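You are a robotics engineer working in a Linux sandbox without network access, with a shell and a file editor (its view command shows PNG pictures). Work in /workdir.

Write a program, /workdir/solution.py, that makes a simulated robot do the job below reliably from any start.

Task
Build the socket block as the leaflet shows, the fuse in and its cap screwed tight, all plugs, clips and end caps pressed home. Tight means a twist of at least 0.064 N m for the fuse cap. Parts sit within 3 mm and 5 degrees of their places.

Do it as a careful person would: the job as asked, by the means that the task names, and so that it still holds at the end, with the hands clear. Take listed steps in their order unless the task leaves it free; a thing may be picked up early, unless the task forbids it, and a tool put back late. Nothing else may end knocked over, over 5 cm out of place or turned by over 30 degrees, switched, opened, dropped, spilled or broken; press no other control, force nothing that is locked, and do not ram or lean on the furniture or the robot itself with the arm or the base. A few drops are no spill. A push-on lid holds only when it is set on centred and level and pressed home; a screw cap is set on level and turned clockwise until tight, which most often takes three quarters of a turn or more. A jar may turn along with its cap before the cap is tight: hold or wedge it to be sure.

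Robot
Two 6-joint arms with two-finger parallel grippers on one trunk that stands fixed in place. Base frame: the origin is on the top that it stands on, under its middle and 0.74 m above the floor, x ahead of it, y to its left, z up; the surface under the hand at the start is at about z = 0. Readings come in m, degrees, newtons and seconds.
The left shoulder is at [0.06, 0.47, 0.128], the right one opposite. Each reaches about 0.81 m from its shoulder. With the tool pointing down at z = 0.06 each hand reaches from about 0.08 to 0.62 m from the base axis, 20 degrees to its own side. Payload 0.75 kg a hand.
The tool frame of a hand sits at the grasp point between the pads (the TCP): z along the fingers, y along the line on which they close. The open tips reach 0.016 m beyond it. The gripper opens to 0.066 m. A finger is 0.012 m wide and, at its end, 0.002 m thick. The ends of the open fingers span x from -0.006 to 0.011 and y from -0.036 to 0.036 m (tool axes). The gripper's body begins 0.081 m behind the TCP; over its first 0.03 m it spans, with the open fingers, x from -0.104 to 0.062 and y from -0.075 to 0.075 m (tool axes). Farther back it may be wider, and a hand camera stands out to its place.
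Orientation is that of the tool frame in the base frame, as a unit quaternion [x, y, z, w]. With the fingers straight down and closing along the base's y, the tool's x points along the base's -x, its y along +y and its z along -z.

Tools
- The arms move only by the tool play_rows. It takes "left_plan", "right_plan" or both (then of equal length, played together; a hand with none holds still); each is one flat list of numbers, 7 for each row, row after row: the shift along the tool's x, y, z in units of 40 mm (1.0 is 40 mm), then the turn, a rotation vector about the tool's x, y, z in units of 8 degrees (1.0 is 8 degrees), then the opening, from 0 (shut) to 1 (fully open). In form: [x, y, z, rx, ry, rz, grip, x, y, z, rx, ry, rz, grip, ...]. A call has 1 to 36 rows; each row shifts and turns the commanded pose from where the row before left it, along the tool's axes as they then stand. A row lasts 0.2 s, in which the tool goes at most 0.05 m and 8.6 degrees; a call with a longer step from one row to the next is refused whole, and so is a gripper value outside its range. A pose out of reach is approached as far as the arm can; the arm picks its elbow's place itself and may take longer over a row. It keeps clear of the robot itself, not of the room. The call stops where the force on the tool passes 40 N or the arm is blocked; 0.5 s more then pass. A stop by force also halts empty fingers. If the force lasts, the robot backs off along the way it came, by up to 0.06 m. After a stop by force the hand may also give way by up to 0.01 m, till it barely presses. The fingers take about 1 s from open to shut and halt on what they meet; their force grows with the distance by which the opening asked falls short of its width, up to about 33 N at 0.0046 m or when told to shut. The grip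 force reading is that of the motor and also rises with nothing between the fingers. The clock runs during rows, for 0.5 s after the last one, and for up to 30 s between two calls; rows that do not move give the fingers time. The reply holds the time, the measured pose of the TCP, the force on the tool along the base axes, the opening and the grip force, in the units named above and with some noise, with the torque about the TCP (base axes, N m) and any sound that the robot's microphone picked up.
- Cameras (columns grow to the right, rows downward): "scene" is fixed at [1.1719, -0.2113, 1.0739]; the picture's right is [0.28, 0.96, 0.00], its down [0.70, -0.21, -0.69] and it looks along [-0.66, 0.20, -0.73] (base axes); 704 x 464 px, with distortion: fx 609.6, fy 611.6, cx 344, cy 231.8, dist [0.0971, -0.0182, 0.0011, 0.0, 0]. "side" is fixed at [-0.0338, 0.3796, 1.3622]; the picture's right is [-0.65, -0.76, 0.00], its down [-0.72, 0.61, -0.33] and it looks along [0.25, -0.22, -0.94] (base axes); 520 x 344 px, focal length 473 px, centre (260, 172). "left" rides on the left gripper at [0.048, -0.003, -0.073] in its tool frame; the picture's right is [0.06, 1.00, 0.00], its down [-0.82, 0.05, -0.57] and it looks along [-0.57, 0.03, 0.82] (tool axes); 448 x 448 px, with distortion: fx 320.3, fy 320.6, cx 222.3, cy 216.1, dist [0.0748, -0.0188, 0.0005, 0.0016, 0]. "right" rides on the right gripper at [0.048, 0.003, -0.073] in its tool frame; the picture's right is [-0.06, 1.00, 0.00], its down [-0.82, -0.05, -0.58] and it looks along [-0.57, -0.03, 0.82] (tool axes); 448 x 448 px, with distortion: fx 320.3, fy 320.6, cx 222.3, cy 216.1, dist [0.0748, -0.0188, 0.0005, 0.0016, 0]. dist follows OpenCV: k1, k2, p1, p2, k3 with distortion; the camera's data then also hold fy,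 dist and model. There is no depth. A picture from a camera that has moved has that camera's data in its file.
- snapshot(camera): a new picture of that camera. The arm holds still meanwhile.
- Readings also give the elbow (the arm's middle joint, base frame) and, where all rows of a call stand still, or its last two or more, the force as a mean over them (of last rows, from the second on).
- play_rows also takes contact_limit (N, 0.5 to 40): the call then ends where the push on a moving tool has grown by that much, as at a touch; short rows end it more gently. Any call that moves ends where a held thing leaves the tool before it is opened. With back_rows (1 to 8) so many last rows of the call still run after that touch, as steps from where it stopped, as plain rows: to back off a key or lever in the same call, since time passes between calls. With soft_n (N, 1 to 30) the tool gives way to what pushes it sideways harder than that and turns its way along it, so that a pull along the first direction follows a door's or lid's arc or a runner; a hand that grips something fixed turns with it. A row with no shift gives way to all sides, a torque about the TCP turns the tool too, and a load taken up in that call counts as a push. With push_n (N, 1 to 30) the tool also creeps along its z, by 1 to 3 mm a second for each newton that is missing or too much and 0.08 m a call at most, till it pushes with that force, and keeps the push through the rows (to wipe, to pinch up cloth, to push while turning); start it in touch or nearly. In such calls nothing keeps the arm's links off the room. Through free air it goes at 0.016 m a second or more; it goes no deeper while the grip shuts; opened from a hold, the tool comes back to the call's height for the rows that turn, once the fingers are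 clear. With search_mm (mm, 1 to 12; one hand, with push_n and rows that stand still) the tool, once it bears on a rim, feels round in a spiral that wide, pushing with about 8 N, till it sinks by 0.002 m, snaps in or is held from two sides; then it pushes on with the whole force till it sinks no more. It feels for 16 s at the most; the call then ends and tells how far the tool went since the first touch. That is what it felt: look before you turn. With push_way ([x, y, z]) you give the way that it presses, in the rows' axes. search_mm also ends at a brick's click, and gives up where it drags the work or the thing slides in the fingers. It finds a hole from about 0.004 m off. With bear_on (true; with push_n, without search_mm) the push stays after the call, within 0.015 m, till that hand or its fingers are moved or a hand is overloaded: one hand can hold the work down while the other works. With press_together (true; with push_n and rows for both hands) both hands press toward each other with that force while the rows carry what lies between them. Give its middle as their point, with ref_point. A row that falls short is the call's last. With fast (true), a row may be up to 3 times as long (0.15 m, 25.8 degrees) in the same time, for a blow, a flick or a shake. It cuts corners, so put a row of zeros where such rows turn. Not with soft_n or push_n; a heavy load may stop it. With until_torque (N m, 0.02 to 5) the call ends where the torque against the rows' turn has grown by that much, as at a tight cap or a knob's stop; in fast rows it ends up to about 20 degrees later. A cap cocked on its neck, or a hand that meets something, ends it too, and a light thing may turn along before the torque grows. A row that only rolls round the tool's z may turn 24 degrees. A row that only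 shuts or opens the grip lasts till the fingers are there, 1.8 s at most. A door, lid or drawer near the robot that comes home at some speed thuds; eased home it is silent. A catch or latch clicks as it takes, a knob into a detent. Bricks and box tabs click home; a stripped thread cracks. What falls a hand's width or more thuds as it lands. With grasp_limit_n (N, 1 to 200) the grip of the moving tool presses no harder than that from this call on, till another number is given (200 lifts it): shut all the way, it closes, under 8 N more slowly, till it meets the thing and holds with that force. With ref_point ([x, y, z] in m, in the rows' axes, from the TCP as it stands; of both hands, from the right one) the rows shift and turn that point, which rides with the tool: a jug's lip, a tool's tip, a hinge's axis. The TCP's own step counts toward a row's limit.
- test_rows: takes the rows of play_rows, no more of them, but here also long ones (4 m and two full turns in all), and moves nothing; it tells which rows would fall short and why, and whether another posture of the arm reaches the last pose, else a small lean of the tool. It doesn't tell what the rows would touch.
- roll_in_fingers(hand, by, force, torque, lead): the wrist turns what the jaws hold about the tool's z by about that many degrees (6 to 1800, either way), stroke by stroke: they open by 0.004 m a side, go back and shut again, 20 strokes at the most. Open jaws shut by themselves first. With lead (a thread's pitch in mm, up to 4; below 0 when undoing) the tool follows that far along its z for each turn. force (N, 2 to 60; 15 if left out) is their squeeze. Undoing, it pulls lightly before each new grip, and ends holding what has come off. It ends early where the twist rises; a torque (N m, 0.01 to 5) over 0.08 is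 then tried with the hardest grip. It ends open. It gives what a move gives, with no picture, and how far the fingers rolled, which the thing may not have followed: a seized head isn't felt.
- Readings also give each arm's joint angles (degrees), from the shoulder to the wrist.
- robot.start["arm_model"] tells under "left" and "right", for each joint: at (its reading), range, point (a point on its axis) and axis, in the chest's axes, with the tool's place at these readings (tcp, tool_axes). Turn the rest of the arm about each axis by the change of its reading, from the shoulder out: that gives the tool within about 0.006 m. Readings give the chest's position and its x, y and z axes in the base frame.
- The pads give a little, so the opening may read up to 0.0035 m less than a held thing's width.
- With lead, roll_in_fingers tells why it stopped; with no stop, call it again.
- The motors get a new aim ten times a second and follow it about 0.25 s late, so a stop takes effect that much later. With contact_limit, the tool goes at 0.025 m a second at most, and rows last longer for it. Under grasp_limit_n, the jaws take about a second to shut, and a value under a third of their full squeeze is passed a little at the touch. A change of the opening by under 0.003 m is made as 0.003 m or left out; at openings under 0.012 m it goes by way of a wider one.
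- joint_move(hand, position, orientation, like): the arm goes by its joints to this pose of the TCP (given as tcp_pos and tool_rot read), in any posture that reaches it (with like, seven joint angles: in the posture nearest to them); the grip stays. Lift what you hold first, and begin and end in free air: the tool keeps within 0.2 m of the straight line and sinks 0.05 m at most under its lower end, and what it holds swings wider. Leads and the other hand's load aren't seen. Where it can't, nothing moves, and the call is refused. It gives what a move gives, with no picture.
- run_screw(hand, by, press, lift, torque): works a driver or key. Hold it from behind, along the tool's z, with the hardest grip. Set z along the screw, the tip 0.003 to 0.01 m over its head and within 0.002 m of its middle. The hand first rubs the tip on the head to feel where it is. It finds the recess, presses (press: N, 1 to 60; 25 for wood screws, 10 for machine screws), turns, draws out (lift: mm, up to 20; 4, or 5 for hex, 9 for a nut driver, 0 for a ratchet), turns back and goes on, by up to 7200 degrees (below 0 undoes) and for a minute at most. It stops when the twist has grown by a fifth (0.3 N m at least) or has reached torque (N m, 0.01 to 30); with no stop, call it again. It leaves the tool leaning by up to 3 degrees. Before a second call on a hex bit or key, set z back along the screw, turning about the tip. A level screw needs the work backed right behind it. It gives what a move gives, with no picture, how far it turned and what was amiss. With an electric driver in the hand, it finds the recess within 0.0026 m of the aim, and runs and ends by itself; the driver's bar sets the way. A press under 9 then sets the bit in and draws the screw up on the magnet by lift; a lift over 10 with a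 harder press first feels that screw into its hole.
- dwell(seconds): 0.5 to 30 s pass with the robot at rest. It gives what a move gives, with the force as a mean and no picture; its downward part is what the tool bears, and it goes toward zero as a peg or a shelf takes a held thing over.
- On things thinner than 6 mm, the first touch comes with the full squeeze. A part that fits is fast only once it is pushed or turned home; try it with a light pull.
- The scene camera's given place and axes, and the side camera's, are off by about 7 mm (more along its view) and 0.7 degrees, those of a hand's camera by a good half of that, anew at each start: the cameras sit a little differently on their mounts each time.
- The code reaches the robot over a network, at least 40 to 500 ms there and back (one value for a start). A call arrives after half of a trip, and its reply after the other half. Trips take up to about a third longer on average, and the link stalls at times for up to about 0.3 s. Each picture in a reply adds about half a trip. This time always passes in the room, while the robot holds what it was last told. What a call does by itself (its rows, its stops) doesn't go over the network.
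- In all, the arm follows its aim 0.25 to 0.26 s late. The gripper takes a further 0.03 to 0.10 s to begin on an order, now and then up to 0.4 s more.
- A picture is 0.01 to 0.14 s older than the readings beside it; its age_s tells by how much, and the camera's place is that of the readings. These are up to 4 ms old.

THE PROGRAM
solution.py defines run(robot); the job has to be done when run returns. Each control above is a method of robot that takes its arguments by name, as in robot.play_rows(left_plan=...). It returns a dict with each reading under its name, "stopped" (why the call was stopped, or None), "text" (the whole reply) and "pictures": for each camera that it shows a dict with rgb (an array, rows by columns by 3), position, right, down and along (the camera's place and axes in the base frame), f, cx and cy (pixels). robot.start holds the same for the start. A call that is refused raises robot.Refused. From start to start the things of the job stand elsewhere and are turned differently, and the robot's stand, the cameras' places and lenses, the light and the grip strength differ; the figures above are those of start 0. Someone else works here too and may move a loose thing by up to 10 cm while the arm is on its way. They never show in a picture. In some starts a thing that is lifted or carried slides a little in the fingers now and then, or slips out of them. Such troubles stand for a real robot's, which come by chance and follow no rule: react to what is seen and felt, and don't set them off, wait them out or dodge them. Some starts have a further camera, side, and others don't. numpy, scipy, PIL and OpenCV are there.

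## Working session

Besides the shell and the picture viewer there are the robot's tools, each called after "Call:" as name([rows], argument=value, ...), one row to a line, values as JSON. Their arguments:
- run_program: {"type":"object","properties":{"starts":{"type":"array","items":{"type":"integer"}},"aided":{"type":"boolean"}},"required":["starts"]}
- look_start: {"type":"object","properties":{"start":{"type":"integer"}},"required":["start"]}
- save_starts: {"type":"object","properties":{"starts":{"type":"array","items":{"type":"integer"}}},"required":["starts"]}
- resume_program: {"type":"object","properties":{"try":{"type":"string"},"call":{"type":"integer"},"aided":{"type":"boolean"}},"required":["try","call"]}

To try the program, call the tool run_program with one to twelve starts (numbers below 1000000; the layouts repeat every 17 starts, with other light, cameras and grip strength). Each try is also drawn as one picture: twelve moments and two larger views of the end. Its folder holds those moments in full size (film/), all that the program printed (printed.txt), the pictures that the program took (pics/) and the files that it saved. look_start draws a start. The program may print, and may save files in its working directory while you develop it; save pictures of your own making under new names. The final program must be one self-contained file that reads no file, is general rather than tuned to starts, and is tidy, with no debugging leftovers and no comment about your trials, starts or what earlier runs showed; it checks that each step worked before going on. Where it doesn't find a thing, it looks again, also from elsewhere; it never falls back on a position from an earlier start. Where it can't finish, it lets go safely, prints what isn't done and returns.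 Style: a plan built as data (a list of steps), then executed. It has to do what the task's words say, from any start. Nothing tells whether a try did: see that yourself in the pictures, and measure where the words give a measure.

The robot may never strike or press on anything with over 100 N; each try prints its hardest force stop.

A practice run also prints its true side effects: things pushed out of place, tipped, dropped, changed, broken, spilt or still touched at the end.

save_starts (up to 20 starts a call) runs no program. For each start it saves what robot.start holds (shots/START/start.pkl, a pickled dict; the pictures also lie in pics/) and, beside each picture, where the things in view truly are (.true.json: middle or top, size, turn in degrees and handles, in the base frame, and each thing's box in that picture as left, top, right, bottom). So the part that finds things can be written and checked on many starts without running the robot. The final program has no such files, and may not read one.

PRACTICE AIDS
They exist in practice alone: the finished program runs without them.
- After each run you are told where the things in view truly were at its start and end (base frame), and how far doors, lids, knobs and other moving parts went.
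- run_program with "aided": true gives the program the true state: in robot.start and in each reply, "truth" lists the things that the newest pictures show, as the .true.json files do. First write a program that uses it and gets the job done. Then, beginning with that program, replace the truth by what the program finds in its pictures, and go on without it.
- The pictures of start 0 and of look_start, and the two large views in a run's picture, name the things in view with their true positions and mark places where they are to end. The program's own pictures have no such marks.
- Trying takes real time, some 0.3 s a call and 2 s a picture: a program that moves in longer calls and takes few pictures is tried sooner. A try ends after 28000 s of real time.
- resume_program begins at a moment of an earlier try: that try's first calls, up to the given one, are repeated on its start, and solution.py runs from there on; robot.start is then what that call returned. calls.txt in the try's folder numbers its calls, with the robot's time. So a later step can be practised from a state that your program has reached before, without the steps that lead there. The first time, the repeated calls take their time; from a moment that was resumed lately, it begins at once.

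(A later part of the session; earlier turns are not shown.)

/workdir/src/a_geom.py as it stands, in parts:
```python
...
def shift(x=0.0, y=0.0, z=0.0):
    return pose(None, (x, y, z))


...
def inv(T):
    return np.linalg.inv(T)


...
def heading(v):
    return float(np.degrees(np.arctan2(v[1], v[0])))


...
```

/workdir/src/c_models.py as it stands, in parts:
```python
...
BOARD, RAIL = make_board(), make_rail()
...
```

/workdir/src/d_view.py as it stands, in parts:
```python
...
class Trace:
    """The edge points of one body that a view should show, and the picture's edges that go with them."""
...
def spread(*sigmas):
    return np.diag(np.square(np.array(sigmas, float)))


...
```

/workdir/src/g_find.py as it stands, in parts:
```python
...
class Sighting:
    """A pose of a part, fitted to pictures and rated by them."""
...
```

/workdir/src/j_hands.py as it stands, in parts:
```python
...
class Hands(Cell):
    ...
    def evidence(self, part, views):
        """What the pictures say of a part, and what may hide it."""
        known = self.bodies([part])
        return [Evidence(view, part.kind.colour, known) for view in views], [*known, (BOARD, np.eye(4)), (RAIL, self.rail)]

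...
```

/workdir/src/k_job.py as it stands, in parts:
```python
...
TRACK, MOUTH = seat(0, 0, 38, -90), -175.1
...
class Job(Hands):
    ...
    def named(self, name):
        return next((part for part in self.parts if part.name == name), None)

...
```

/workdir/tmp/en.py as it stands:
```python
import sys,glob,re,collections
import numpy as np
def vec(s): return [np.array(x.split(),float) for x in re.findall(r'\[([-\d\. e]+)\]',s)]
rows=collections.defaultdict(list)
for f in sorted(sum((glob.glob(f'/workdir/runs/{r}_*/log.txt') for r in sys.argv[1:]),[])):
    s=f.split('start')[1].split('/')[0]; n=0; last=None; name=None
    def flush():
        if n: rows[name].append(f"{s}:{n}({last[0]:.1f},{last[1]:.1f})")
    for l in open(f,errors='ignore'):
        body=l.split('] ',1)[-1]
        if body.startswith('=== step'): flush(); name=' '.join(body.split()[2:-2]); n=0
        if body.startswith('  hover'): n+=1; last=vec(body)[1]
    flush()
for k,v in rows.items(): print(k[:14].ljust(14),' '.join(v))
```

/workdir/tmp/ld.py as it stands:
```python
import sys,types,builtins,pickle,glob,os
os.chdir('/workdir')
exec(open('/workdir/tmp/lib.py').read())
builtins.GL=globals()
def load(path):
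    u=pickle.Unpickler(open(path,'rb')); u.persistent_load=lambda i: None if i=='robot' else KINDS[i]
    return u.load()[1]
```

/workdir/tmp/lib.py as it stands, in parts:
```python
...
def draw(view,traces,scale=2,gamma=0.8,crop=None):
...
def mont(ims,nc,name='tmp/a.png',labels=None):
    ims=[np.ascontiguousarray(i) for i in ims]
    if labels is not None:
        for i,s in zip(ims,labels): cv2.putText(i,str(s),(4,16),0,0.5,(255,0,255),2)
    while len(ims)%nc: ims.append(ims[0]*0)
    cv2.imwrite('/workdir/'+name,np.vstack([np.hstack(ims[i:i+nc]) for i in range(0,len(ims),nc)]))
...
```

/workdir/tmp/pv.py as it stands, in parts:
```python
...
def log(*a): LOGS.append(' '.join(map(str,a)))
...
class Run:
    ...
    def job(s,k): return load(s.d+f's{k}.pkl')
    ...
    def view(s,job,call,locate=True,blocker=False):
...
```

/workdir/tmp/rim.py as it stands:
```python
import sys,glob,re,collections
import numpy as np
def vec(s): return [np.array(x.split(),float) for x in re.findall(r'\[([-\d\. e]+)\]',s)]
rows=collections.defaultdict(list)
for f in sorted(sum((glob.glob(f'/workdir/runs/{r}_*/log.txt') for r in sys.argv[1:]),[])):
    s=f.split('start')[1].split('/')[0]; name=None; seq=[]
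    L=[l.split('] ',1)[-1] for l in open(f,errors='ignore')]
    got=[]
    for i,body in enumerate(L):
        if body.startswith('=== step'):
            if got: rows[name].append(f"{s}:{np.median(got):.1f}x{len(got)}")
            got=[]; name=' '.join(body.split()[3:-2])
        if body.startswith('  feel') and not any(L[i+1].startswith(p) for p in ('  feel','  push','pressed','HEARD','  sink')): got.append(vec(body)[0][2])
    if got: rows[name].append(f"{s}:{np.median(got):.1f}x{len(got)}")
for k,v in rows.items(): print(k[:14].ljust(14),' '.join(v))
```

Call:
run_program(starts=[45,46,47,48,49,50,51,52])

```text
start 45: the program ran to its end; ended at 3167 s after 1444 calls; force stops 0; side effects: none; picture: runs/030_start45/film.png
truly, at the start (base frame, m): switch module middle [0.396, -0.2, 0.033], turned -1.0 degrees; white outlet module middle [0.469, 0.256, 0.03], turned 90.0 degrees; grey outlet module middle [0.443, -0.083, 0.03], turned -40.0 degrees; red outlet module middle [0.419, 0.065, 0.03], turned -90.0 degrees; charger module middle [0.493, -0.17, 0.03], turned -93.0 degrees; data module middle [0.47, 0.155, 0.03], turned -90.0 degrees; fuse middle [0.375, -0.34, 0.028], turned -90.0 degrees; end cap middle [0.248, 0.343, 0.019], turned 94.0 degrees; end cap middle [0.355, 0.3, 0.033], turned -90.0 degrees; fuse cap middle [0.492, -0.237, 0.02], turned -80.0 degrees; cord clip middle [0.242, -0.397, 0.009], turned 164.0 degrees; cord clip middle [0.333, -0.378, 0.019], turned -121.0 degrees; outlet tester middle [0.178, 0.36, 0.016], turned 10.0 degrees; plug timer middle [0.393, 0.426, 0.031], turned -168.0 degrees; phone charger middle [0.468, 0.406, 0.025], turned -169.0 degrees; memory stick middle [0.24, -0.265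, 0.042], turned 0.0 degrees
truly, at the end (base frame, m): switch module middle [0.316, 0.162, 0.041], turned -90.0 degrees; white outlet module middle [0.315, 0.112, 0.038], turned -90.0 degrees; grey outlet module middle [0.314, 0.062, 0.038], turned -90.0 degrees; red outlet module middle [0.315, 0.011, 0.038], turned -91.0 degrees; charger module middle [0.314, -0.039, 0.038], turned -91.0 degrees; data module middle [0.314, -0.09, 0.038], turned -91.0 degrees; end cap middle [0.314, -0.124, 0.03], turned -91.0 degrees; end cap middle [0.316, 0.196, 0.031], turned -90.0 degrees; fuse cap middle [0.316, 0.152, 0.068], turned -38.0 degrees; cord clip middle [0.361, -0.04, 0.025], turned -90.0 degrees; cord clip middle [0.362, 0.11, 0.025], turned 90.0 degrees; outlet tester middle [0.315, 0.112, 0.069], turned 0.0 degrees; plug timer middle [0.314, 0.062, 0.068], turned 0.0 degrees; phone charger middle [0.315, 0.01, 0.067], turned -1.0 degrees; memory stick middle [0.314, -0.027, 0.074], turned 179.0 degrees; card reader middle [0.314, -0.051, 0.071], turned -1.0 degrees
The socket block is built.

start 46: the program ran to its end; ended at 2786 s after 1483 calls; force stops 0; side effects: none; picture: runs/030_start46/film.png
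truly, at the start (base frame, m): switch module middle [0.491, 0.004, 0.033], turned 96.0 degrees; white outlet module middle [0.411, 0.33, 0.03], turned -118.0 degrees; grey outlet module middle [0.422, -0.07, 0.03], turned 164.0 degrees; red outlet module middle [0.47, 0.075, 0.03], turned -90.0 degrees; charger module middle [0.41, -0.206, 0.03], turned -50.0 degrees; data module middle [0.428, 0.202, 0.03], turned 173.0 degrees; fuse middle [0.375, -0.34, 0.028], turned -90.0 degrees; end cap middle [0.284, 0.332, 0.022], turned 75.0 degrees; end cap middle [0.524, 0.29, 0.019], turned 2.0 degrees; fuse cap middle [0.551, -0.275, 0.01], turned -99.0 degrees; cord clip middle [0.23, -0.394, 0.012], turned -90.0 degrees; cord clip middle [0.404, -0.312, 0.019], turned 129.0 degrees; outlet tester middle [0.188, 0.373, 0.019], turned -86.0 degrees; plug timer middle [0.343, 0.447, 0.03], turned 157.0 degrees; phone charger middle [0.417, 0.488, 0.017], turned 11.0 degrees; memory stick middle [0.24, -0.265, 0.042], turned 0.0 degrees
truly, at the end (base frame, m): switch module middle [0.313, 0.162, 0.041], turned -90.0 degrees; white outlet module middle [0.313, 0.113, 0.038], turned -90.0 degrees; grey outlet module middle [0.313, 0.063, 0.038], turned -90.0 degrees; red outlet module middle [0.313, 0.013, 0.038], turned -90.0 degrees; charger module middle [0.313, -0.04, 0.038], turned -90.0 degrees; data module middle [0.314, -0.09, 0.038], turned -90.0 degrees; end cap middle [0.313, 0.196, 0.031], turned -90.0 degrees; end cap middle [0.313, -0.124, 0.031], turned -90.0 degrees; fuse cap middle [0.313, 0.152, 0.068], turned 109.0 degrees; cord clip middle [0.36, 0.111, 0.025], turned 90.0 degrees; cord clip middle [0.36, -0.039, 0.025], turned 90.0 degrees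; outlet tester middle [0.313, 0.113, 0.069], turned 0.0 degrees; plug timer middle [0.313, 0.063, 0.067], turned 0.0 degrees; phone charger middle [0.313, 0.013, 0.067], turned 0.0 degrees; memory stick middle [0.313, -0.028, 0.074], turned 180.0 degrees; card reader middle [0.313, -0.052, 0.071], turned 180.0 degrees
The socket block is built.

start 47: the program ran to its end; ended at 2738 s after 1475 calls; force stops 0; side effects: none; picture: runs/030_start47/film.png
truly, at the start (base frame, m): switch module middle [0.45, 0.049, 0.033], turned 20.0 degrees; white outlet module middle [0.496, 0.31, 0.03], turned -85.0 degrees; grey outlet module middle [0.497, -0.031, 0.03], turned 13.0 degrees; red outlet module middle [0.47, 0.125, 0.03], turned -90.0 degrees; charger module middle [0.429, -0.119, 0.03], turned 22.0 degrees; data module middle [0.47, 0.205, 0.03], turned -90.0 degrees; fuse middle [0.375, -0.29, 0.028], turned -90.0 degrees; end cap middle [0.218, 0.342, 0.021], turned -180.0 degrees; end cap middle [0.386, 0.303, 0.019], turned -105.0 degrees; fuse cap middle [0.474, -0.207, 0.02], turned 66.0 degrees; cord clip middle [0.278, -0.349, 0.009], turned -86.0 degrees; cord clip middle [0.346, -0.274, 0.019], turned 56.0 degrees; outlet tester middle [0.214, 0.408, 0.026], turned -10.0 degrees; plug timer middle [0.376, 0.392, 0.032], turned 7.0 degrees; phone charger middle [0.505, 0.393, 0.025], turned -166.0 degrees; memory stick middle [0.24, -0.215, 0.042], turned 0.0 degrees
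truly, at the end (base frame, m): switch module middle [0.313, 0.212, 0.041], turned -90.0 degrees; white outlet module middle [0.313, 0.161, 0.038], turned -90.0 degrees; grey outlet module middle [0.313, 0.11, 0.038], turned -90.0 degrees; red outlet module middle [0.313, 0.061, 0.038], turned -90.0 degrees; charger module middle [0.314, 0.009, 0.038], turned -90.0 degrees; data module middle [0.313, -0.041, 0.038], turned -90.0 degrees; end cap middle [0.313, -0.075, 0.031], turned -90.0 degrees; end cap middle [0.313, 0.246, 0.031], turned 90.0 degrees; fuse cap middle [0.313, 0.202, 0.068], turned -72.0 degrees; cord clip middle [0.36, 0.16, 0.025], turned 90.0 degrees; cord clip middle [0.36, 0.01, 0.025], turned 91.0 degrees; outlet tester middle [0.313, 0.161, 0.069], turned 0.0 degrees; plug timer middle [0.313, 0.11, 0.067], turned 0.0 degrees; phone charger middle [0.313, 0.061, 0.067], turned 0.0 degrees; memory stick middle [0.314, 0.021, 0.074], turned 1.0 degrees; card reader middle [0.314, -0.003, 0.071], turned -180.0 degrees
The socket block is built.

start 48: the program ran to its end; ended at 2836 s after 1422 calls; force stops 0; side effects: none; picture: runs/030_start48/film.png
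truly, at the start (base frame, m): switch module middle [0.47, -0.005, 0.033], turned -90.0 degrees; white outlet module middle [0.494, 0.32, 0.03], turned -15.0 degrees; grey outlet module middle [0.45, -0.078, 0.03], turned -143.0 degrees; red outlet module middle [0.47, 0.075, 0.03], turned -90.0 degrees; charger module middle [0.47, -0.165, 0.03], turned -90.0 degrees; data module middle [0.47, 0.155, 0.03], turned -90.0 degrees; fuse middle [0.375, -0.34, 0.028], turned -90.0 degrees; end cap middle [0.225, 0.347, 0.019], turned -161.0 degrees; end cap middle [0.458, 0.233, 0.019], turned -136.0 degrees; fuse cap middle [0.501, -0.273, 0.02], turned -167.0 degrees; cord clip middle [0.19, -0.25, 0.009], turned -8.0 degrees; cord clip middle [0.339, -0.298, 0.019], turned -88.0 degrees; outlet tester middle [0.142, 0.304, 0.016], turned 145.0 degrees; plug timer middle [0.424, 0.334, 0.03], turned -147.0 degrees; phone charger middle [0.321, 0.478, 0.018], turned 10.0 degrees; memory stick middle [0.24, -0.265, 0.042], turned 0.0 degrees
truly, at the end (base frame, m): switch module middle [0.314, 0.162, 0.041], turned -90.0 degrees; white outlet module middle [0.314, 0.112, 0.038], turned -90.0 degrees; grey outlet module middle [0.313, 0.062, 0.038], turned -90.0 degrees; red outlet module middle [0.313, 0.012, 0.038], turned -90.0 degrees; charger module middle [0.314, -0.04, 0.038], turned -90.0 degrees; data module middle [0.313, -0.091, 0.038], turned -90.0 degrees; end cap middle [0.314, -0.125, 0.031], turned 90.0 degrees; end cap middle [0.314, 0.196, 0.031], turned 90.0 degrees; fuse cap middle [0.314, 0.152, 0.068], turned 151.0 degrees; cord clip middle [0.361, 0.11, 0.025], turned 90.0 degrees; cord clip middle [0.361, -0.04, 0.025], turned -90.0 degrees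; outlet tester middle [0.314, 0.112, 0.07], turned 0.0 degrees; plug timer middle [0.313, 0.062, 0.067], turned 0.0 degrees; phone charger middle [0.313, 0.013, 0.067], turned 0.0 degrees; memory stick middle [0.313, -0.028, 0.074], turned -179.0 degrees; card reader middle [0.313, -0.052, 0.071], turned 0.0 degrees
The socket block is built.

start 49: the program ran to its end; ended at 3145 s after 1422 calls; force stops 0; side effects: none; picture: runs/030_start49/film.png
truly, at the start (base frame, m): switch module middle [0.47, -0.005, 0.033], turned -90.0 degrees; white outlet module middle [0.462, 0.266, 0.03], turned 111.0 degrees; grey outlet module middle [0.393, -0.181, 0.03], turned -174.0 degrees; red outlet module middle [0.47, 0.075, 0.03], turned -90.0 degrees; charger module middle [0.454, -0.099, 0.03], turned 66.0 degrees; data module middle [0.465, 0.17, 0.03], turned 129.0 degrees; fuse middle [0.375, -0.34, 0.028], turned -90.0 degrees; end cap middle [0.214, 0.323, 0.019], turned -144.0 degrees; end cap middle [0.333, 0.247, 0.019], turned 68.0 degrees; fuse cap middle [0.508, -0.258, 0.02], turned 114.0 degrees; cord clip middle [0.272, -0.365, 0.019], turned 177.0 degrees; cord clip middle [0.435, -0.33, 0.019], turned -87.0 degrees; outlet tester middle [0.255, 0.39, 0.044], turned 0.0 degrees; plug timer middle [0.478, 0.421, 0.03], turned 114.0 degrees; phone charger middle [0.347, 0.347, 0.025], turned 102.0 degrees; memory stick middle [0.24, -0.265, 0.042], turned 0.0 degrees
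truly, at the end (base frame, m): switch module middle [0.314, 0.163, 0.041], turned -90.0 degrees; white outlet module middle [0.314, 0.113, 0.038], turned -90.0 degrees; grey outlet module middle [0.314, 0.062, 0.038], turned -90.0 degrees; red outlet module middle [0.314, 0.01, 0.038], turned -90.0 degrees; charger module middle [0.314, -0.04, 0.038], turned -90.0 degrees; data module middle [0.314, -0.09, 0.038], turned -90.0 degrees; end cap middle [0.314, -0.124, 0.031], turned 90.0 degrees; end cap middle [0.314, 0.196, 0.031], turned -90.0 degrees; fuse cap middle [0.314, 0.153, 0.068], turned -153.0 degrees; cord clip middle [0.361, -0.039, 0.025], turned -90.0 degrees; cord clip middle [0.361, 0.111, 0.025], turned 90.0 degrees; outlet tester middle [0.314, 0.113, 0.069], turned 0.0 degrees; plug timer middle [0.314, 0.062, 0.068], turned 0.0 degrees; phone charger middle [0.314, 0.01, 0.067], turned 0.0 degrees; memory stick middle [0.314, -0.028, 0.074], turned 0.0 degrees; card reader middle [0.314, -0.051, 0.071], turned 0.0 degrees
The socket block is built.

start 50: the program ran to its end; ended at 2921 s after 1540 calls; force stops 2, the hardest at 40 N; side effects: none; picture: runs/030_start50/film.png
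truly, at the start (base frame, m): switch module middle [0.47, -0.005, 0.033], turned -90.0 degrees; white outlet module middle [0.43, 0.474, 0.026], turned 157.0 degrees; grey outlet module middle [0.47, -0.085, 0.03], turned -90.0 degrees; red outlet module middle [0.499, 0.187, 0.03], turned 4.0 degrees; charger module middle [0.472, -0.207, 0.03], turned -70.0 degrees; data module middle [0.421, 0.155, 0.03], turned 24.0 degrees; fuse middle [0.375, -0.34, 0.028], turned -90.0 degrees; end cap middle [0.165, 0.303, 0.009], turned 16.0 degrees; end cap middle [0.532, 0.303, 0.017], turned 0.0 degrees; fuse cap middle [0.555, -0.261, 0.011], turned 92.0 degrees; cord clip middle [0.171, -0.267, 0.009], turned 117.0 degrees; cord clip middle [0.317, -0.368, 0.019], turned -13.0 degrees; outlet tester middle [0.252, 0.346, 0.026], turned -91.0 degrees; plug timer middle [0.383, 0.393, 0.042], turned 91.0 degrees; phone charger middle [0.428, 0.326, 0.025], turned -55.0 degrees; memory stick middle [0.24, -0.265, 0.042], turned 0.0 degrees
truly, at the end (base frame, m): switch module middle [0.315, 0.163, 0.041], turned -91.0 degrees; white outlet module middle [0.315, 0.113, 0.038], turned -91.0 degrees; grey outlet module middle [0.314, 0.062, 0.038], turned -91.0 degrees; red outlet module middle [0.315, 0.011, 0.038], turned -90.0 degrees; charger module middle [0.314, -0.039, 0.038], turned -90.0 degrees; data module middle [0.314, -0.089, 0.038], turned -90.0 degrees; end cap middle [0.314, -0.124, 0.031], turned -90.0 degrees; end cap middle [0.315, 0.197, 0.031], turned -91.0 degrees; fuse cap middle [0.315, 0.153, 0.068], turned -47.0 degrees; cord clip middle [0.362, 0.111, 0.025], turned 89.0 degrees; cord clip middle [0.361, -0.039, 0.025], turned -90.0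 degrees; outlet tester middle [0.315, 0.113, 0.069], turned -1.0 degrees; plug timer middle [0.314, 0.063, 0.067], turned -1.0 degrees; phone charger middle [0.314, 0.011, 0.067], turned 0.0 degrees; memory stick middle [0.314, -0.027, 0.074], turned 0.0 degrees; card reader middle [0.314, -0.051, 0.071], turned 0.0 degrees
The socket block is built.

start 51: the program ran to its end; ended at 2695 s after 1438 calls; force stops 0; side effects: none; picture: runs/030_start51/film.png
truly, at the start (base frame, m): switch module middle [0.494, -0.008, 0.033], turned 65.0 degrees; white outlet module middle [0.466, 0.309, 0.03], turned -180.0 degrees; grey outlet module middle [0.428, -0.096, 0.03], turned 93.0 degrees; red outlet module middle [0.47, 0.075, 0.03], turned -90.0 degrees; charger module middle [0.463, -0.199, 0.03], turned -109.0 degrees; data module middle [0.47, 0.155, 0.03], turned -90.0 degrees; fuse middle [0.375, -0.34, 0.028], turned -90.0 degrees; end cap middle [0.142, 0.332, 0.009], turned 130.0 degrees; end cap middle [0.411, 0.308, 0.019], turned 10.0 degrees; fuse cap middle [0.518, -0.344, 0.02], turned 7.0 degrees; cord clip middle [0.181, -0.336, 0.009], turned 78.0 degrees; cord clip middle [0.371, -0.309, 0.019], turned 72.0 degrees; outlet tester middle [0.297, 0.376, 0.037], turned 179.0 degrees; plug timer middle [0.488, 0.391, 0.03], turned 14.0 degrees; phone charger middle [0.402, 0.43, 0.025], turned -86.0 degrees; memory stick middle [0.24, -0.265, 0.042], turned 0.0 degrees
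truly, at the end (base frame, m): switch module middle [0.313, 0.162, 0.041], turned -90.0 degrees; white outlet module middle [0.313, 0.112, 0.038], turned -90.0 degrees; grey outlet module middle [0.313, 0.062, 0.038], turned -90.0 degrees; red outlet module middle [0.314, 0.011, 0.038], turned -90.0 degrees; charger module middle [0.314, -0.041, 0.038], turned -90.0 degrees; data module middle [0.313, -0.091, 0.038], turned -90.0 degrees; end cap middle [0.314, -0.125, 0.031], turned 90.0 degrees; end cap middle [0.314, 0.196, 0.031], turned 90.0 degrees; fuse cap middle [0.313, 0.152, 0.068], turned -122.0 degrees; cord clip middle [0.361, -0.04, 0.025], turned 90.0 degrees; cord clip middle [0.361, 0.11, 0.025], turned 90.0 degrees; outlet tester middle [0.313, 0.112, 0.069], turned 0.0 degrees; plug timer middle [0.313, 0.062, 0.067], turned 0.0 degrees; phone charger middle [0.314, 0.011, 0.067], turned 0.0 degrees; memory stick middle [0.314, -0.029, 0.074], turned 1.0 degrees; card reader middle [0.313, -0.053, 0.071], turned 0.0 degrees
The socket block is built.

start 52: the program ran to its end; ended at 2693 s after 1489 calls; force stops 0; side effects: none; picture: runs/030_start52/film.png
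truly, at the start (base frame, m): switch module middle [0.471, -0.047, 0.033], turned 99.0 degrees; white outlet module middle [0.485, 0.313, 0.03], turned -178.0 degrees; grey outlet module middle [0.484, -0.167, 0.03], turned -25.0 degrees; red outlet module middle [0.47, 0.075, 0.03], turned -90.0 degrees; charger module middle [0.408, -0.218, 0.03], turned 12.0 degrees; data module middle [0.443, 0.157, 0.03], turned -116.0 degrees; fuse middle [0.375, -0.34, 0.028], turned -90.0 degrees; end cap middle [0.174, 0.323, 0.013], turned 154.0 degrees; end cap middle [0.364, 0.248, 0.019], turned -111.0 degrees; fuse cap middle [0.479, -0.327, 0.02], turned -59.0 degrees; cord clip middle [0.177, -0.383, 0.009], turned 128.0 degrees; cord clip middle [0.372, -0.311, 0.019], turned -59.0 degrees; outlet tester middle [0.283, 0.349, 0.026], turned -78.0 degrees; plug timer middle [0.386, 0.36, 0.03], turned -13.0 degrees; phone charger middle [0.479, 0.443, 0.025], turned -69.0 degrees; memory stick middle [0.24, -0.265, 0.042], turned 0.0 degrees
truly, at the end (base frame, m): switch module middle [0.314, 0.163, 0.041], turned -90.0 degrees; white outlet module middle [0.314, 0.113, 0.038], turned -90.0 degrees; grey outlet module middle [0.314, 0.063, 0.038], turned -90.0 degrees; red outlet module middle [0.314, 0.013, 0.038], turned -90.0 degrees; charger module middle [0.313, -0.038, 0.038], turned -90.0 degrees; data module middle [0.313, -0.09, 0.038], turned -91.0 degrees; end cap middle [0.314, -0.124, 0.031], turned 89.0 degrees; end cap middle [0.314, 0.197, 0.031], turned 90.0 degrees; fuse cap middle [0.314, 0.153, 0.068], turned 88.0 degrees; cord clip middle [0.361, -0.039, 0.025], turned -90.0 degrees; cord clip middle [0.361, 0.111, 0.025], turned 90.0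 degrees; outlet tester middle [0.314, 0.113, 0.069], turned 0.0 degrees; plug timer middle [0.314, 0.063, 0.067], turned 0.0 degrees; phone charger middle [0.314, 0.014, 0.067], turned 0.0 degrees; memory stick middle [0.313, -0.026, 0.074], turned 179.0 degrees; card reader middle [0.313, -0.05, 0.071], turned 180.0 degrees
The socket block is built.
```

```bash
cd /workdir; grep -a "TROUBLE\|FAILED\|STOPPED\|BLOCKED\|ADRIFT\|MEND\|end;\|pressed again\|tamp" runs/030_*/log.txt | sed 's/runs.030_start//; s/.log.txt//; s/  */ /g' | cut -c1-130; grep -a "saved s18" runs/030_*/log.txt; python3 tmp/en.py 030; python3 tmp/rim.py 030
```

```text
45:[980] TROUBLE Trouble('the outlet tester is no longer where it was') 
45:[1444] end; robot time 3167.2 cpu 150
46:[134] ADRIFT right [ 0.2 2.82 -5.84 -0.43 2.53 0.6 ]
46:[1483] end; robot time 2785.9 cpu 152
47:[995] pressed again clip [ 0.57 0.16 2.74 -0.87 -0.04 0.86] [ 0.43 0.24 1.94 -0.89 0.98 0.71]
47:[1475] end; robot time 2737.7 cpu 155
48:[888] TROUBLE Trouble('the clip is no longer where it was') 
48:[1422] end; robot time 2835.6 cpu 149
49:[1112] BLOCKED left [-0.1 0.49 -3.53 0.15 0.34 -0.17] [-3.0, -0.1, 32.7]
49:[1114] TROUBLE Trouble('the left hand did not get the phone charger') 
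49:[1422] end; robot time 3144.8 cpu 148
50:[471] STOPPED right stopped in row 3 (right hand): the force on the tool passed its limit at 40 N (the readings are from after 
50:[471] TROUBLE Trouble('the red outlet is jammed') 
50:[490] STOPPED right stopped in row 4 (right hand): the force on the tool passed its limit at 40 N (the readings are from after 
50:[490] TROUBLE Trouble('the red outlet is jammed') 
50:[502] TROUBLE Trouble('the red outlet is not in its place') 
50:[1083] TROUBLE Trouble('the left hand did not get the outlet tester') 
50:[1275] BLOCKED right [ 1.08 -0.58 -2.7 -0.39 -0.19 -0. ] [-3.4, -9.1, 0.5]
50:[1540] end; robot time 2921.2 cpu 176
51:[1438] end; robot time 2695.0 cpu 151
52:[424] TROUBLE Trouble('the charger module is no longer where it was') 
52:[1489] end; robot time 2692.6 cpu 158
runs/030_start45/log.txt:[1443] saved s18 {'snap': 11}
runs/030_start46/log.txt:[1482] saved s18 {'snap': 11}
runs/030_start47/log.txt:[1474] saved s18 {'snap': 13, 'pop': 2}
runs/030_start48/log.txt:[1421] saved s18 {'snap': 13, 'pop': 2}
runs/030_start49/log.txt:[1421] saved s18 {'snap': 11}
runs/030_start50/log.txt:[1539] saved s18 {'snap': 13, 'pop': 2}
runs/030_start51/log.txt:[1437] saved s18 {'snap': 15, 'pop': 4}
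runs/030_start52/log.txt:[1488] saved s18 {'snap': 13, 'pop': 2}
0 end cap      45:2(0.3,-0.0) 46:1(-0.4,-0.1) 47:1(0.4,0.2) 48:1(-0.4,0.3) 49:1(-0.2,-0.1) 50:1(-0.1,0.5) 51:1(0.9,-0.8) 52:1(-0.2,-0.3)
7 end cap      45:1(-0.5,0.0) 46:1(0.1,0.1) 47:1(0.4,0.2) 48:1(0.1,-0.2) 49:1(0.2,-0.4) 50:1(0.1,-0.2) 51:1(-0.0,-0.3) 52:1(0.2,-0.0)
8 fuse         45:1(-0.3,0.1) 46:1(-0.4,0.3) 47:1(-0.2,0.1) 48:1(0.4,-0.2) 49:2(-0.3,0.2) 50:1(0.2,-0.2) 51:1(0.4,-0.2) 52:1(0.2,0.2)
10 clip        45:1(-0.0,-0.1) 46:1(0.1,-0.0) 47:1(-0.3,-0.3) 48:1(-0.1,-0.2) 49:1(-0.1,-0.3) 50:1(-0.3,0.3) 51:1(0.0,-0.2) 52:1(0.2,-0.3)
11 clip        45:6(1.9,0.1) 46:1(-0.2,-0.3) 47:4(0.0,0.7) 48:1(0.1,-0.1) 49:2(0.3,-0.8) 50:1(-0.3,-0.1) 51:1(-0.1,-0.3) 52:1(-0.3,0.1)
12 outlet test 45:1(-0.3,-0.3) 46:1(-0.4,0.3) 47:1(-0.2,0.1) 48:1(0.2,-0.2) 49:1(0.0,0.3) 50:1(-0.0,-0.1) 51:2(0.3,-0.0) 52:1(-0.2,-0.3)
13 plug timer  45:1(-0.4,0.0) 46:1(0.0,0.3) 47:1(-0.2,0.3) 48:1(-0.4,-0.0) 49:1(0.4,-0.1) 50:1(0.4,0.0) 51:1(0.2,-0.3) 52:1(-0.1,-0.4)
14 phone charg 45:1(0.3,-0.2) 46:1(0.5,-0.1) 47:1(0.0,0.3) 48:1(-0.3,0.8) 49:1(-0.3,-0.4) 50:2(0.2,-0.0) 51:1(0.1,-0.3) 52:1(-0.4,-0.1)
15 purple stic 45:2(0.4,0.4) 46:1(-0.3,-0.4) 47:1(-0.0,-0.1) 48:1(0.1,-0.4) 49:1(0.5,0.2) 50:1(-0.1,0.1) 51:1(-0.2,0.1) 52:4(0.1,-1.3)
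16 pink stick  45:1(-0.2,0.1) 46:1(-0.1,0.2) 47:1(-0.0,-0.1) 48:1(0.1,0.0) 49:1(0.1,-0.2) 50:1(0.4,-0.3) 51:1(-0.3,0.0) 52:1(-0.4,-0.2)
17 teal stick  45:1(-0.3,0.3) 46:1(0.4,0.3) 47:1(0.3,0.1) 48:1(0.3,0.2) 49:1(-0.1,-0.2) 50:1(-0.2,-0.2) 51:1(-0.2,0.3) 52:1(-0.5,0.2)
18 white stick 45:1(-0.5,-0.1) 46:1(0.4,-0.1) 47:1(-0.5,-0.1) 48:1(-0.3,0.1) 49:1(0.0,-0.2) 50:1(0.4,-0.2) 51:1(0.1,-0.3) 52:1(-0.2,0.1)
end cap        45:0.1x1
clip           45:-0.1x5 47:0.2x3 49:0.6x1
purple stick   45:0.2x1 52:-0.4x3
fuse           49:0.1x1
phone charger  50:-1.0x1
outlet tester  51:0.5x1
```

```bash
cd /workdir; cat > tmp/r.sh <<'EOF'
#!/bin/bash
# r.sh RUN a b [width]
awk -v a=$2 -v b=$3 'match($0,/^\[[0-9]+\]/){n=substr($0,2,RLENGTH-2)+0} n>=a && n<=b' /workdir/runs/$1/log.txt | sed 's/  */ /g' | cut -c1-${4:-160}
EOF
chmod +x tmp/r.sh; tmp/r.sh 030_start50 440 530; ls runs/030_start50 | grep "^v04[6-9]\|^v050"
```

```text
[440] confirm red outlet [ 1.71 -0.09 0. 0.05 -0.06 0.15] <fill 0.78 edges 0.75/309 q 2.29 lead 20>
[440] plan red outlet 1.2 [('pick', 'right', 0), ('fit', 'right', 0)]
[442] before grasp red outlet [-0.15 -0.24 -0.45 -0.41 -0.68 -0.01] <fill 0.73 edges 0.90/182 q 2.53 lead 0> <cam 0.84/167 ok 0.5>
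[449] at grasp red outlet [-0.29 0.96 0.46 0.25 0.16 -0.04] sweep 7.0 width 56.0
[450] closed 41.2 of 41.6 [ 0.23 2.57 2.08 0.58 0.07 -0.03]
[452] inspect 1 red outlet [ 0.89 -0.06 0.06 0.25 -0.19 -0.06] share 0.76 of 201 lead 20 width 41.2 <cam 0.78/147 ok 0.3>
[452] plan red outlet 1.3 [('fit', 'right', 0)]
[455] inspect 1 red outlet [ 0.89 -0. -0.03 0.11 -0.36 -0.11] share 0.80 of 201 lead 20 width 41.2 <cam 0.79/228 ok 1.6>
[457] lowered red outlet [ 1.18 -0.2 -0.29 -0.05 0.04 -0. ]
[462] regrasp <fill 0.60 edges 0.45/207 q 1.51 lead 0> [ 0.72 -0. 3.62 -0. -0.14 -0. ] width 41.2 rail [-0.36 0.36 0.09] bend 87
[466] on pad 4 [ 0.6 -4.73 -0.14 0.32 -0.22 0.03]
[467] slide to -173.1 4 0.5 [-1.33 -2.42 -0.26 0.08 -0.1 -0.28] [-6.2, -13.9, 4.0]
[468] slide to -171.6 -3.2 0.5 [ 5.22 -3.42 -0.61 -0.2 -0.31 -1.17] [7.6, 0.3, 5.9]
[469] slide to -169.1 -3.2 0.5 [ 3.92 -6.29 -0.35 -0.95 0.02 -2.16] [-4.7, -18.9, 1.6]
[470] slide to -165.1 -1.6 0.5 [ 1.74 -9.67 -0.36 -1.32 0.38 -2.46] [-13.7, -29.7, 10.2]
[471] STOPPED right stopped in row 3 (right hand): the force on the tool passed its limit at 40 N (the readings are from after the stop); the commanded pose is 
[471] slide to -161.1 0 1 [ 0.44 -11.95 -0.46 -1.64 0.71 -2.36] [0.7, 1.9, 2.3]
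[471] TROUBLE Trouble('the red outlet is jammed') 
[478] measure red outlet [ 0.57 0.12 0.5 1.79 -0.92 -1.65] edges 0.85/273 at [ -0.46 -173.98 38.13] -93.9 rail [0.2 0.82 0.25]
[478] RESULT red outlet False [ 0.2 -148.98 0.13 0.17 -0.14 -4.18]
[478] direct 1.207045 right
[480] before grasp red outlet [-0.01 0.02 0.09 0.15 -0.44 -0.68] <fill 0.75 edges 0.86/183 q 2.48 lead 0> <cam 0.82/401 ok 1.1>
[486] at grasp red outlet [ 0.34 0.06 0.95 -0.09 0.02 0.02] sweep 7.0 width 56.0
[487] closed 41.2 of 41.6 [-0.23 0.96 0.47 0.15 0.08 0.1 ]
[488] slide to -148.9 0 1.0 [ 0.58 -14.62 0.22 -2.23 0.84 -2.77] [-14.5, -33.5, 9.6]
[489] slide to -139.2 0 1.7 [ 1.86 -13.92 -2.19 -2.31 0.94 -2.74] [-12.1, -34.8, 9.0]
[490] STOPPED right stopped in row 4 (right hand): the force on the tool passed its limit at 40 N (the readings are from after the stop); the commanded pose is 
[490] slide to -128.9 0 2.4 [ 2.31 -19.94 -2.47 -2.39 1.2 -3.29] [6.5, 9.8, 5.5]
[490] TROUBLE Trouble('the red outlet is jammed') 
[497] measure red outlet [-0.05 -3.46 2.31 2.38 -1.2 3.08] edges 0.32/248 at [ 1.29 -153.18 37.94] -90.0 rail [0.07 0.86 0.25]
[500] measure red outlet [ 0.05 -3.49 2.27 2.35 -1.25 2.97] edges 0.32/391 at [ 1.08 -153.17 37.9 ] -90.1 rail [0.29 0.82 0.29]
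[502] measure red outlet [ 0.17 0.15 2.33 2.36 -1.21 3.16] edges 0.28/509 at [ 0.68 -149.43 37.97] -89.9 rail [0.45 0.71 0.43]
[502] TROUBLE Trouble('the red outlet is not in its place') 
[508] wide look red outlet <fill 0.73 edges 0.77/284 q 2.28 lead 20>
[512] confirm red outlet [ 0.99 0.15 -0.15 1.04 -2.74 0. ] <fill 0.78 edges 0.84/277 q 2.47 lead 20>
[517] confirm red outlet [ 0.05 -0. -0.07 0.02 -0.03 -0.06] <fill 0.77 edges 0.83/277 q 2.44 lead 20>
[517] plan red outlet 1.2 [('pick', 'right', 1), ('fit', 'right', 0)]
[519] before grasp red outlet [-0.21 -0.3 0.01 -0.17 0.04 -0.43] <fill 0.77 edges 0.84/165 q 2.44 lead 0> <cam 0.83/385 ok 0.7>
[523] at grasp red outlet [ 0.18 0.78 -0.08 0.28 -0.13 -0.14] sweep 7.0 width 55.7
[524] closed 41.2 of 41.6 [ 0.05 0.4 0.8 0.04 -0.04 -0.13]
[526] inspect 1 red outlet [ 0.51 -0.06 1.22 -0.22 0.78 -0.22] share 0.79 of 198 lead 20 width 41.2 <cam 0.83/222 ok 0.7>
[526] plan red outlet 1.2 [('fit', 'right', 0)]
[528] inspect 1 red outlet [ 0.53 -0.06 1.18 -0.19 0.82 -0.23] share 0.78 of 198 lead 20 width 41.2 <cam 0.80/234 ok 0.7>
v0478_0_measure.jpg
v0478_9_measure.jpg
v0480_1_before.jpg
v0497_2_measure.jpg
v0497_3_measure.jpg
v0500_4_measure.jpg
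v0500_5_measure.jpg
v0500_6_measure.jpg
v0502_0_measure.jpg
v0502_7_measure.jpg
v0502_8_measure.jpg
v0502_9_measure.jpg
```

```bash
cd /workdir; export OMP_NUM_THREADS=1; grep -a -h "regrasp" runs/030_*/log.txt | sed 's/  */ /g' | awk '{printf "%s ", $6; } END {print ""}'; grep -a -h "regrasp" runs/030_*/log.txt | sed 's/  */ /g; s/.*> \[ */ /' | awk '{printf "%s ", $3; } END {print ""}'; sed -n 4,34p tmp/lib.py; cat > tmp/t3.py <<'EOF'
exec(open('/workdir/tmp/pv.py').read())
r=Run('030_start50'); job=r.job(3); part=job.named('red outlet'); part.T=None
cs=[c for c in r.pics if 452<c<=462]; print(cs)
vs=[r.view(job,c) for c in cs]
v=vs[-1]; print(v.node)
ev=job.evidence(part,[v])
out=[]
for dy in (-4,0,4):
  for dx in (-4,0,4):
    f=Sighting(part.kind, job.rail@shift(dx,MOUTH-9+dy)@TRACK, *ev,(8,5,3,2),spread(2,2,0.1,0.1,0.1,2)); print(dx,dy,f,(inv(job.rail)@f.T)[:3,3],round(heading(f.T[:3,0]),1)); out.append(f)
f=max(out,key=lambda f:f.quality)
mont([draw(v,[Trace(v,v.pose,part.kind.shape,f.T),Trace(v,v.pose,RAIL,job.rail),Trace(v,v.pose,BOARD,np.eye(4))],2)],1)
EOF
python3 tmp/t3.py
```

```text
0.60/299 0.69/208 0.69/208 0.65/205 0.56/226 0.65/228 0.58/303 0.65/209 0.57/206 0.53/210 0.59/224 0.48/227 0.56/310 0.54/219 0.59/183 0.47/218 0.67/234 0.49/235 0.73/287 0.70/211 0.65/211 0.72/211 0.65/227 0.54/231 0.72/276 0.69/204 0.68/206 0.63/204 0.78/217 0.62/222 0.88/219 0.70/207 0.59/209 0.45/207 0.70/207 0.69/224 0.62/224 0.60/219 0.66/201 0.68/201 0.60/202 0.60/216 0.59/223 0.53/229 0.59/212 0.55/210 0.47/212 0.51/228 0.54/229 
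0.2 2.52 3.98 4.2 0.65 0.25 -0.37 -0.5 -0.21 0.07 0.57 -0.35 6.73 0.84 0.73 0.54 0.5 0.44 -0.31 -0.56 0.44 0.41 0.32 0.16 0.56 -0.05 0.21 3.54 2.38 0.94 0.36 0.23 2.79 3.62 0.65 0.32 4.45 0.12 0.18 0.05 -0.68 5.14 -0.52 0.84 3.68 -0.59 0.06 0.18 3.91 
def draw(view,traces,scale=2,gamma=0.8,crop=None):
    im=(255*(np.clip(view.image,0,255)/255)**gamma).astype(np.uint8)[:,:,::-1]
    im=cv2.resize(im,None,fx=scale,fy=scale,interpolation=cv2.INTER_CUBIC)
    for t in traces:
        for p,o,s in zip(t.pixels,t.offset,t.strength):
            c=(0,255,0) if s>0 and abs(o)<0.8 else (0,255,255) if s>0 and abs(o)<2 else (0,0,255)
            q=(p+0.5)*scale-0.5
            cv2.circle(im,(int(round(q[0]*8)),int(round(q[1]*8))),8 if scale>=2 else 5,c,-1,cv2.LINE_AA,3)
    if crop is not None:
        c,r=crop; im=cv2.getRectSubPix(im,(int(2*r*scale),int(2*r*scale)),(float(c[0]*scale),float(c[1]*scale)))
    return im
def mont(ims,nc,name='tmp/a.png',labels=None):
    ims=[np.ascontiguousarray(i) for i in ims]
    if labels is not None:
        for i,s in zip(ims,labels): cv2.putText(i,str(s),(4,16),0,0.5,(255,0,255),2)
    while len(ims)%nc: ims.append(ims[0]*0)
    cv2.imwrite('/workdir/'+name,np.vstack([np.hstack(ims[i:i+nc]) for i in range(0,len(ims),nc)]))
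class Counted:
    """makes Shape.count repeatable for finite differences"""
    def __init__(s,build): s.build=build; s.counts=None
    def __call__(s,P,fresh=False):
        orig=Shape.count
        if fresh or s.counts is None:
            s.counts=[]
            def c(self,l): n=orig(self,l); s.counts.append(n); return n
        else:
            it=iter(s.counts)
            def c(self,l): return next(it)
        Shape.count=c
        try: return s.build(P)
        finally: Shape.count=orig
[455, 461]
<cam 0.53/382 ok>
-4 -4 <fill 0.40 edges 0.24/212 q 0.88 lead 0> [  -3.26 -187.47   38.  ] -90.3
0 -4 <fill 0.54 edges 0.37/211 q 1.28 lead 0> [   1.7  -187.41   38.01] -90.2
4 -4 <fill 0.52 edges 0.24/208 q 1.00 lead 0> [   3.78 -187.53   38.  ] -90.5
-4 0 <fill 0.50 edges 0.43/211 q 1.37 lead 0> [  -3.29 -184.47   37.94] -90.2
0 0 <fill 0.65 edges 0.72/204 q 2.09 lead 0> [   1.82 -184.46   37.94] -90.3
4 0 <fill 0.64 edges 0.58/204 q 1.80 lead 0> [   2.74 -184.46   37.95] -90.1
-4 4 <fill 0.52 edges 0.15/206 q 0.83 lead 0> [  -3.14 -179.84   38.  ] -90.4
0 4 <fill 0.64 edges 0.20/201 q 1.04 lead 0> [   1.23 -180.7    38.02] -88.9
4 4 <fill 0.62 edges 0.15/203 q 0.93 lead 0> [   3.92 -180.52   38.  ] -89.9
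```

View /workdir/tmp/a.png

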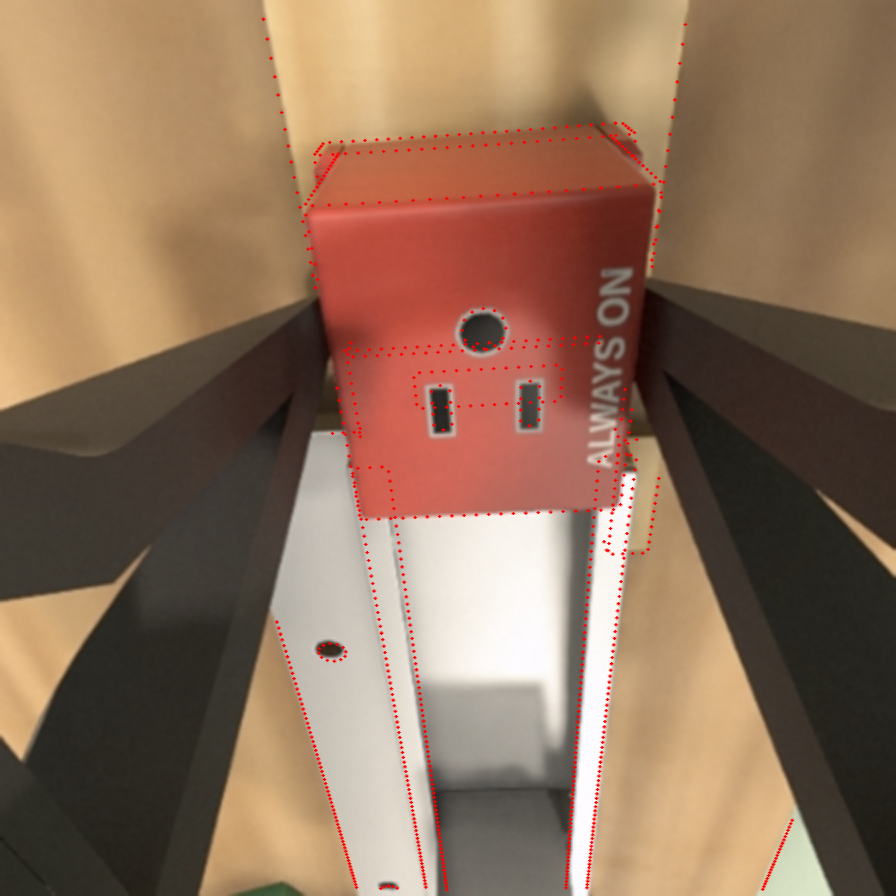

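```bash
cd /workdir; sed -n '/^class Cell/,$p' src/h_cell.py; grep -a -h "regrasp" runs/029_*/log.txt | sed 's/  */ /g' | awk '{printf "%s ", $6; } END {print ""}'; sed -n '/^def nearby/,/^def /p' src/g_find.py
```

```text
class Cell:
    """Both arms, and what is known of the table."""

    def __init__(self, robot):
        self.robot = robot
        self.calibration = Calibration(find_base(View(robot.start["pictures"]["scene"])))
        self.arms = [Arm(robot, hand, self.calibration) for hand in HANDS]
        self.arms[0].partner, self.arms[1].partner = self.arms[::-1]
        self.rail = np.eye(4)
        self.parts, self.surveys = [], 0
        self.white = dict.fromkeys(HANDS)
        self.clutter = make_surroundings() + [solid.at(self.calibration.base) for solid in make_robot_feet()]

    def resting(self, but=()):
        return [part for part in self.parts if part.T is not None and part not in but]

    def obstacles(self, arm=None, but=()):
        """All that stands on the table, and the other arm if one is named."""
        solids = BOARD.solids + [solid.at(self.rail) for solid in RAIL.solids] + self.clutter
        return sum((part.solids() for part in self.resting(but)), solids + (arm.partner.solids() if arm else []))

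    def bodies(self, but=()):
        """The parts, at rest or in a hand, as (shape, pose)."""
        held = [(arm.held.kind.shape, arm.load) for arm in self.arms if arm.held is not None and arm.held not in but]
        return [part.body for part in self.resting(but)] + held

    def room(self, arm, path, solids):
        """The clearance of the hand and its load at each of the joint angles."""
        points, pad = gripper_skin(round(max(arm.width, arm.opening)))
        if arm.held is not None:
            load = apply(inv(arm.held.grasp), arm.held.kind.skin)
            points, pad = np.r_[points, load], np.r_[pad, np.zeros(len(load))]
        return np.where(arm.chain.allows(path), (clearance(apply(arm.place(path), points), solids) - pad).min(-1), -1)

    def detours(self, arm, tools, many):
        """Yields stops to go by between two poses of the tool, the plainest first."""
        yield []
        for lift in (25, 60, 110, 170):
            a, b = (arm.solve(shift(z=tools[:, 2, 3].max() + lift - T[2, 3]) @ T) for T in tools)
            yield from ([a], [b], [a, b])
        (a, b), rest = arm.solve(tools @ shift(z=-60)), self.rest(arm)
        yield from ([a], [b], [a, b], [rest], [a, rest], [rest, b], [a, rest, b])
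        for steps in np.random.default_rng(0).uniform((-90, -90, 0), (90, 90, 150), (150 * many, 2, 3)):
            yield [arm.solve(shift(*step) @ T @ shift(z=-25)) for step, T in zip(steps, tools)]

    def route(self, arm, goal, margin=14, many=False):
        """Stops of a free way from the arm's joints to the goal's, or None."""
        solids = self.obstacles(arm)
        ends = np.array([arm.q, goal])
        tools = arm.place(ends)
        wanted = np.minimum(self.room(arm, ends, solids) - 1, margin)
        for vias in self.detours(arm, tools, many):
            stops = [arm.q, *vias, goal]
            if not np.isnan(stops).any():
                path = arm.spaced(stops, 16, 7)
                away = np.linalg.norm(arm.place(path)[:, None, :3, 3] - tools[:, :3, 3], axis=2)
                if (self.room(arm, path, solids) > np.minimum((wanted + 0.15 * away).min(1), margin)).all():
                    return stops
        return None

    def travel(self, arm, goal, still=1):
        """Takes an arm to joint angles through free air; the other arm makes way if it can."""
        if np.isnan(goal).any():
            raise Trouble(f"the {arm.hand} arm does not reach")
        for _ in range(2):
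            if arm.calls > 10:
                arm.regain_aim()
            stops, other = self.route(arm, goal), arm.partner
            if stops is None and not other.parked and other.held is None and self.route(other, self.rest(other)):
                self.park(other)
                stops = self.route(arm, goal)
            stops = stops or self.route(arm, goal, 14, True) or self.route(arm, goal, 5, True)
            if stops is None:
                raise Trouble(f"no free way for the {arm.hand} arm")
            if arm.follow(arm.spaced(stops), still):
                raise Trouble(f"the {arm.hand} arm met something")
            if np.abs(arm.q - goal).max() < 4:
                return
            log("ADRIFT", arm.hand, arm.q - goal)
            arm.calls = np.inf
        raise Trouble(f"the {arm.hand} arm does not get where it is sent")

    def rest(self, arm):
        return np.array([-22.0 * arm.side, -88, 80, 0, 98, 0])

    def park(self, arm):
        if not arm.parked:
            self.travel(arm, self.rest(arm), 0)
            arm.parked = True

    def register(self, view, guess=None, wide=False):
        """Fits the picture's camera to the board and the rail, from what the readings lead one to expect."""
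        node, H = self.calibration.camera(view.arm, view.q)
        blockers = self.bodies()
        if wide:
            guess = find_camera(view, node.T, node.cov, [(BOARD, np.eye(4)), (RAIL, self.rail)], blockers).T
        node.T = node.T if guess is None else guess
        node.rail = Node(self.rail, spread(0.4, 0.4, 0.01, 0.01, 0.01, 0.12))
        fit([(view, node, BOARD, Node(np.eye(4))), (view, node, RAIL, node.rail)], (6, 4, 3, 2), blockers)
        error = gap(node.T, node.prior)
        node.surprise = float(np.sqrt(error @ node.info @ error))
        node.trusted = node.support > 25 and node.share > 0.45 and node.surprise < 6
        return node, H

    def recapture(self, view):
        """Registers a picture on the guess that the board has been pushed; None if that does not explain it."""
        cov = self.calibration.cov.copy()
        self.calibration.loosen(8, 1.0)
        node, H = self.register(view, wide=True)
        log("recapture", node, gap(node.T, node.prior))
        if node.trusted and node.share > 0.6:
            return node, H
        self.calibration.cov = cov
        return None

    def locate(self, view, guess=None):
        """Sets the picture's camera pose, and learns from it."""
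        node, H = self.register(view)
        if guess is not None:
            node = max(node, self.register(view, guess)[0], key=lambda n: n.support * n.trusted)
        elif node.expected > 150 and not node.trusted:
            node, H = self.recapture(view) or (node, H)
        if node.trusted:
            self.calibration.learn(node, H)
        if node.trusted and guess is None and node.rail.share > 0.5:
            x, y, yaw = np.clip(gap(node.rail.T, np.eye(4))[[0, 1, 5]], -RAIL_PLAY, RAIL_PLAY)
            self.rail = shift(x, y) @ turn(EZ, yaw)
        view.node, view.pose = node, node.T if node.trusted else node.prior
        return view

    def develop(self, view):
        self.white[view.arm.hand] = paint(view, self.rail, self.clutter, self.white[view.arm.hand])
        return view

    def calibrate(self, views):
        """Finds the arms' errors from pictures of which no camera pose is known yet, the clearest first."""
        found = [(view, self.register(view, wide=True)[0]) for view in views]
        found.sort(key=lambda pair: -pair[1].share * min(pair[1].support, 300))
        for view, node in found:
            self.locate(view, node.T)
        for _ in range(2):
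            self.calibration.forget()
            for view, _ in found:
                self.locate(view, view.pose)

    def sights(self, arm, point, distance, leans):
        """Joint angles that show the point above the fingertips, with the ways that the camera faces and the tool's leans."""
        ray = apply(arm.mount, distance * unit(np.array([0, -0.28, 1])))
        bearings, leans = np.array(list(itertools.product(range(-180, 180, 10), leans))).T
        T = np.tile(np.eye(4), (len(leans), 1, 1))
        T[:, :3, :3] = spins(2, bearings) @ spins(1, -leans) @ DOWN
        T[:, :3, 3] = point - T[:, :3, :3] @ ray
        q = arm.solve(T)
        reached = ~np.isnan(q).any(1)
        return q[reached], bearings[reached], leans[reached]

    def look_from(self, arm, choices):
        """A picture from the first of these joint angles that is free, or None."""
        solids = self.obstacles(arm)
        for q in itertools.islice((q for q in choices if self.room(arm, q, solids) > 14), 25):
            if self.route(arm, q) is not None:
                self.travel(arm, q, 2)
                return arm.snap()
        return None

    def look(self, arm, point, distance, bearing, lean=0):
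        arm.opening = OPEN
        q, bearings, leans = self.sights(arm, np.asarray(point, float), distance, (0, 15, -15, 30, 45))
        return self.look_from(arm, q[np.argsort(np.abs(wrap(bearings - bearing)) + 3 * np.abs(leans - lean))])

    def survey(self):
        """Pictures of the whole table from both hands, each time from other sides."""
        views, aside = [], (0, 35, -35)[self.surveys % 3]
        self.surveys += 1
        for arm in self.arms:
            self.park(arm.partner)
            views += filter(None, [self.look(arm, (x, y * arm.side, BOARD_TOP), 340, (bearing + aside) * arm.side, -15) for x, y, bearing in SURVEY])
            self.park(arm)
        self.calibrate(views)
        return [self.develop(view) for view in views]

    def find_all(self, parts, views):
        for part in parts:
            found = search(part.kind, views, self.bodies())
            part.T = found.T if found and found.quality > 1.3 else None
        for part in parts:
            if part.T is not None:
                known = self.bodies([part])
                evidences = clearest([Evidence(view, part.kind.colour, known) for view in views], part.T[:3, 3], norm(part.kind.half), 8)
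                part.T = identify(part.kind, part.T, evidences, [*known, (BOARD, np.eye(4))]).T
0.88/223 0.69/215 0.77/214 0.51/217 0.54/233 0.65/234 0.64/308 0.76/217 0.62/215 0.73/217 0.54/236 0.66/235 0.85/222 0.73/211 0.65/210 0.52/215 0.58/226 0.62/231 0.61/314 0.67/223 0.74/222 0.68/221 0.72/235 0.66/238 0.61/309 0.60/215 0.74/217 0.52/215 0.57/233 0.54/236 0.69/297 0.51/233 0.69/211 0.67/209 0.54/225 0.67/228 0.72/318 0.66/230 0.67/237 0.68/232 0.67/247 0.60/247 0.64/304 0.68/216 0.76/215 0.63/219 0.56/233 0.59/236 
def nearby(kind, T, evidences, blockers):
    """The best pose for a part that may have shifted by some millimetres from T."""
    starts = [shift(x, y) @ T for x, y in itertools.product((0, -3, 3), repeat=2)]
    return max((Sighting(kind, start, evidences, blockers, (6, 4, 3, 2)) for start in starts), key=lambda s: s.merit).T


def resting(kind, T):
```

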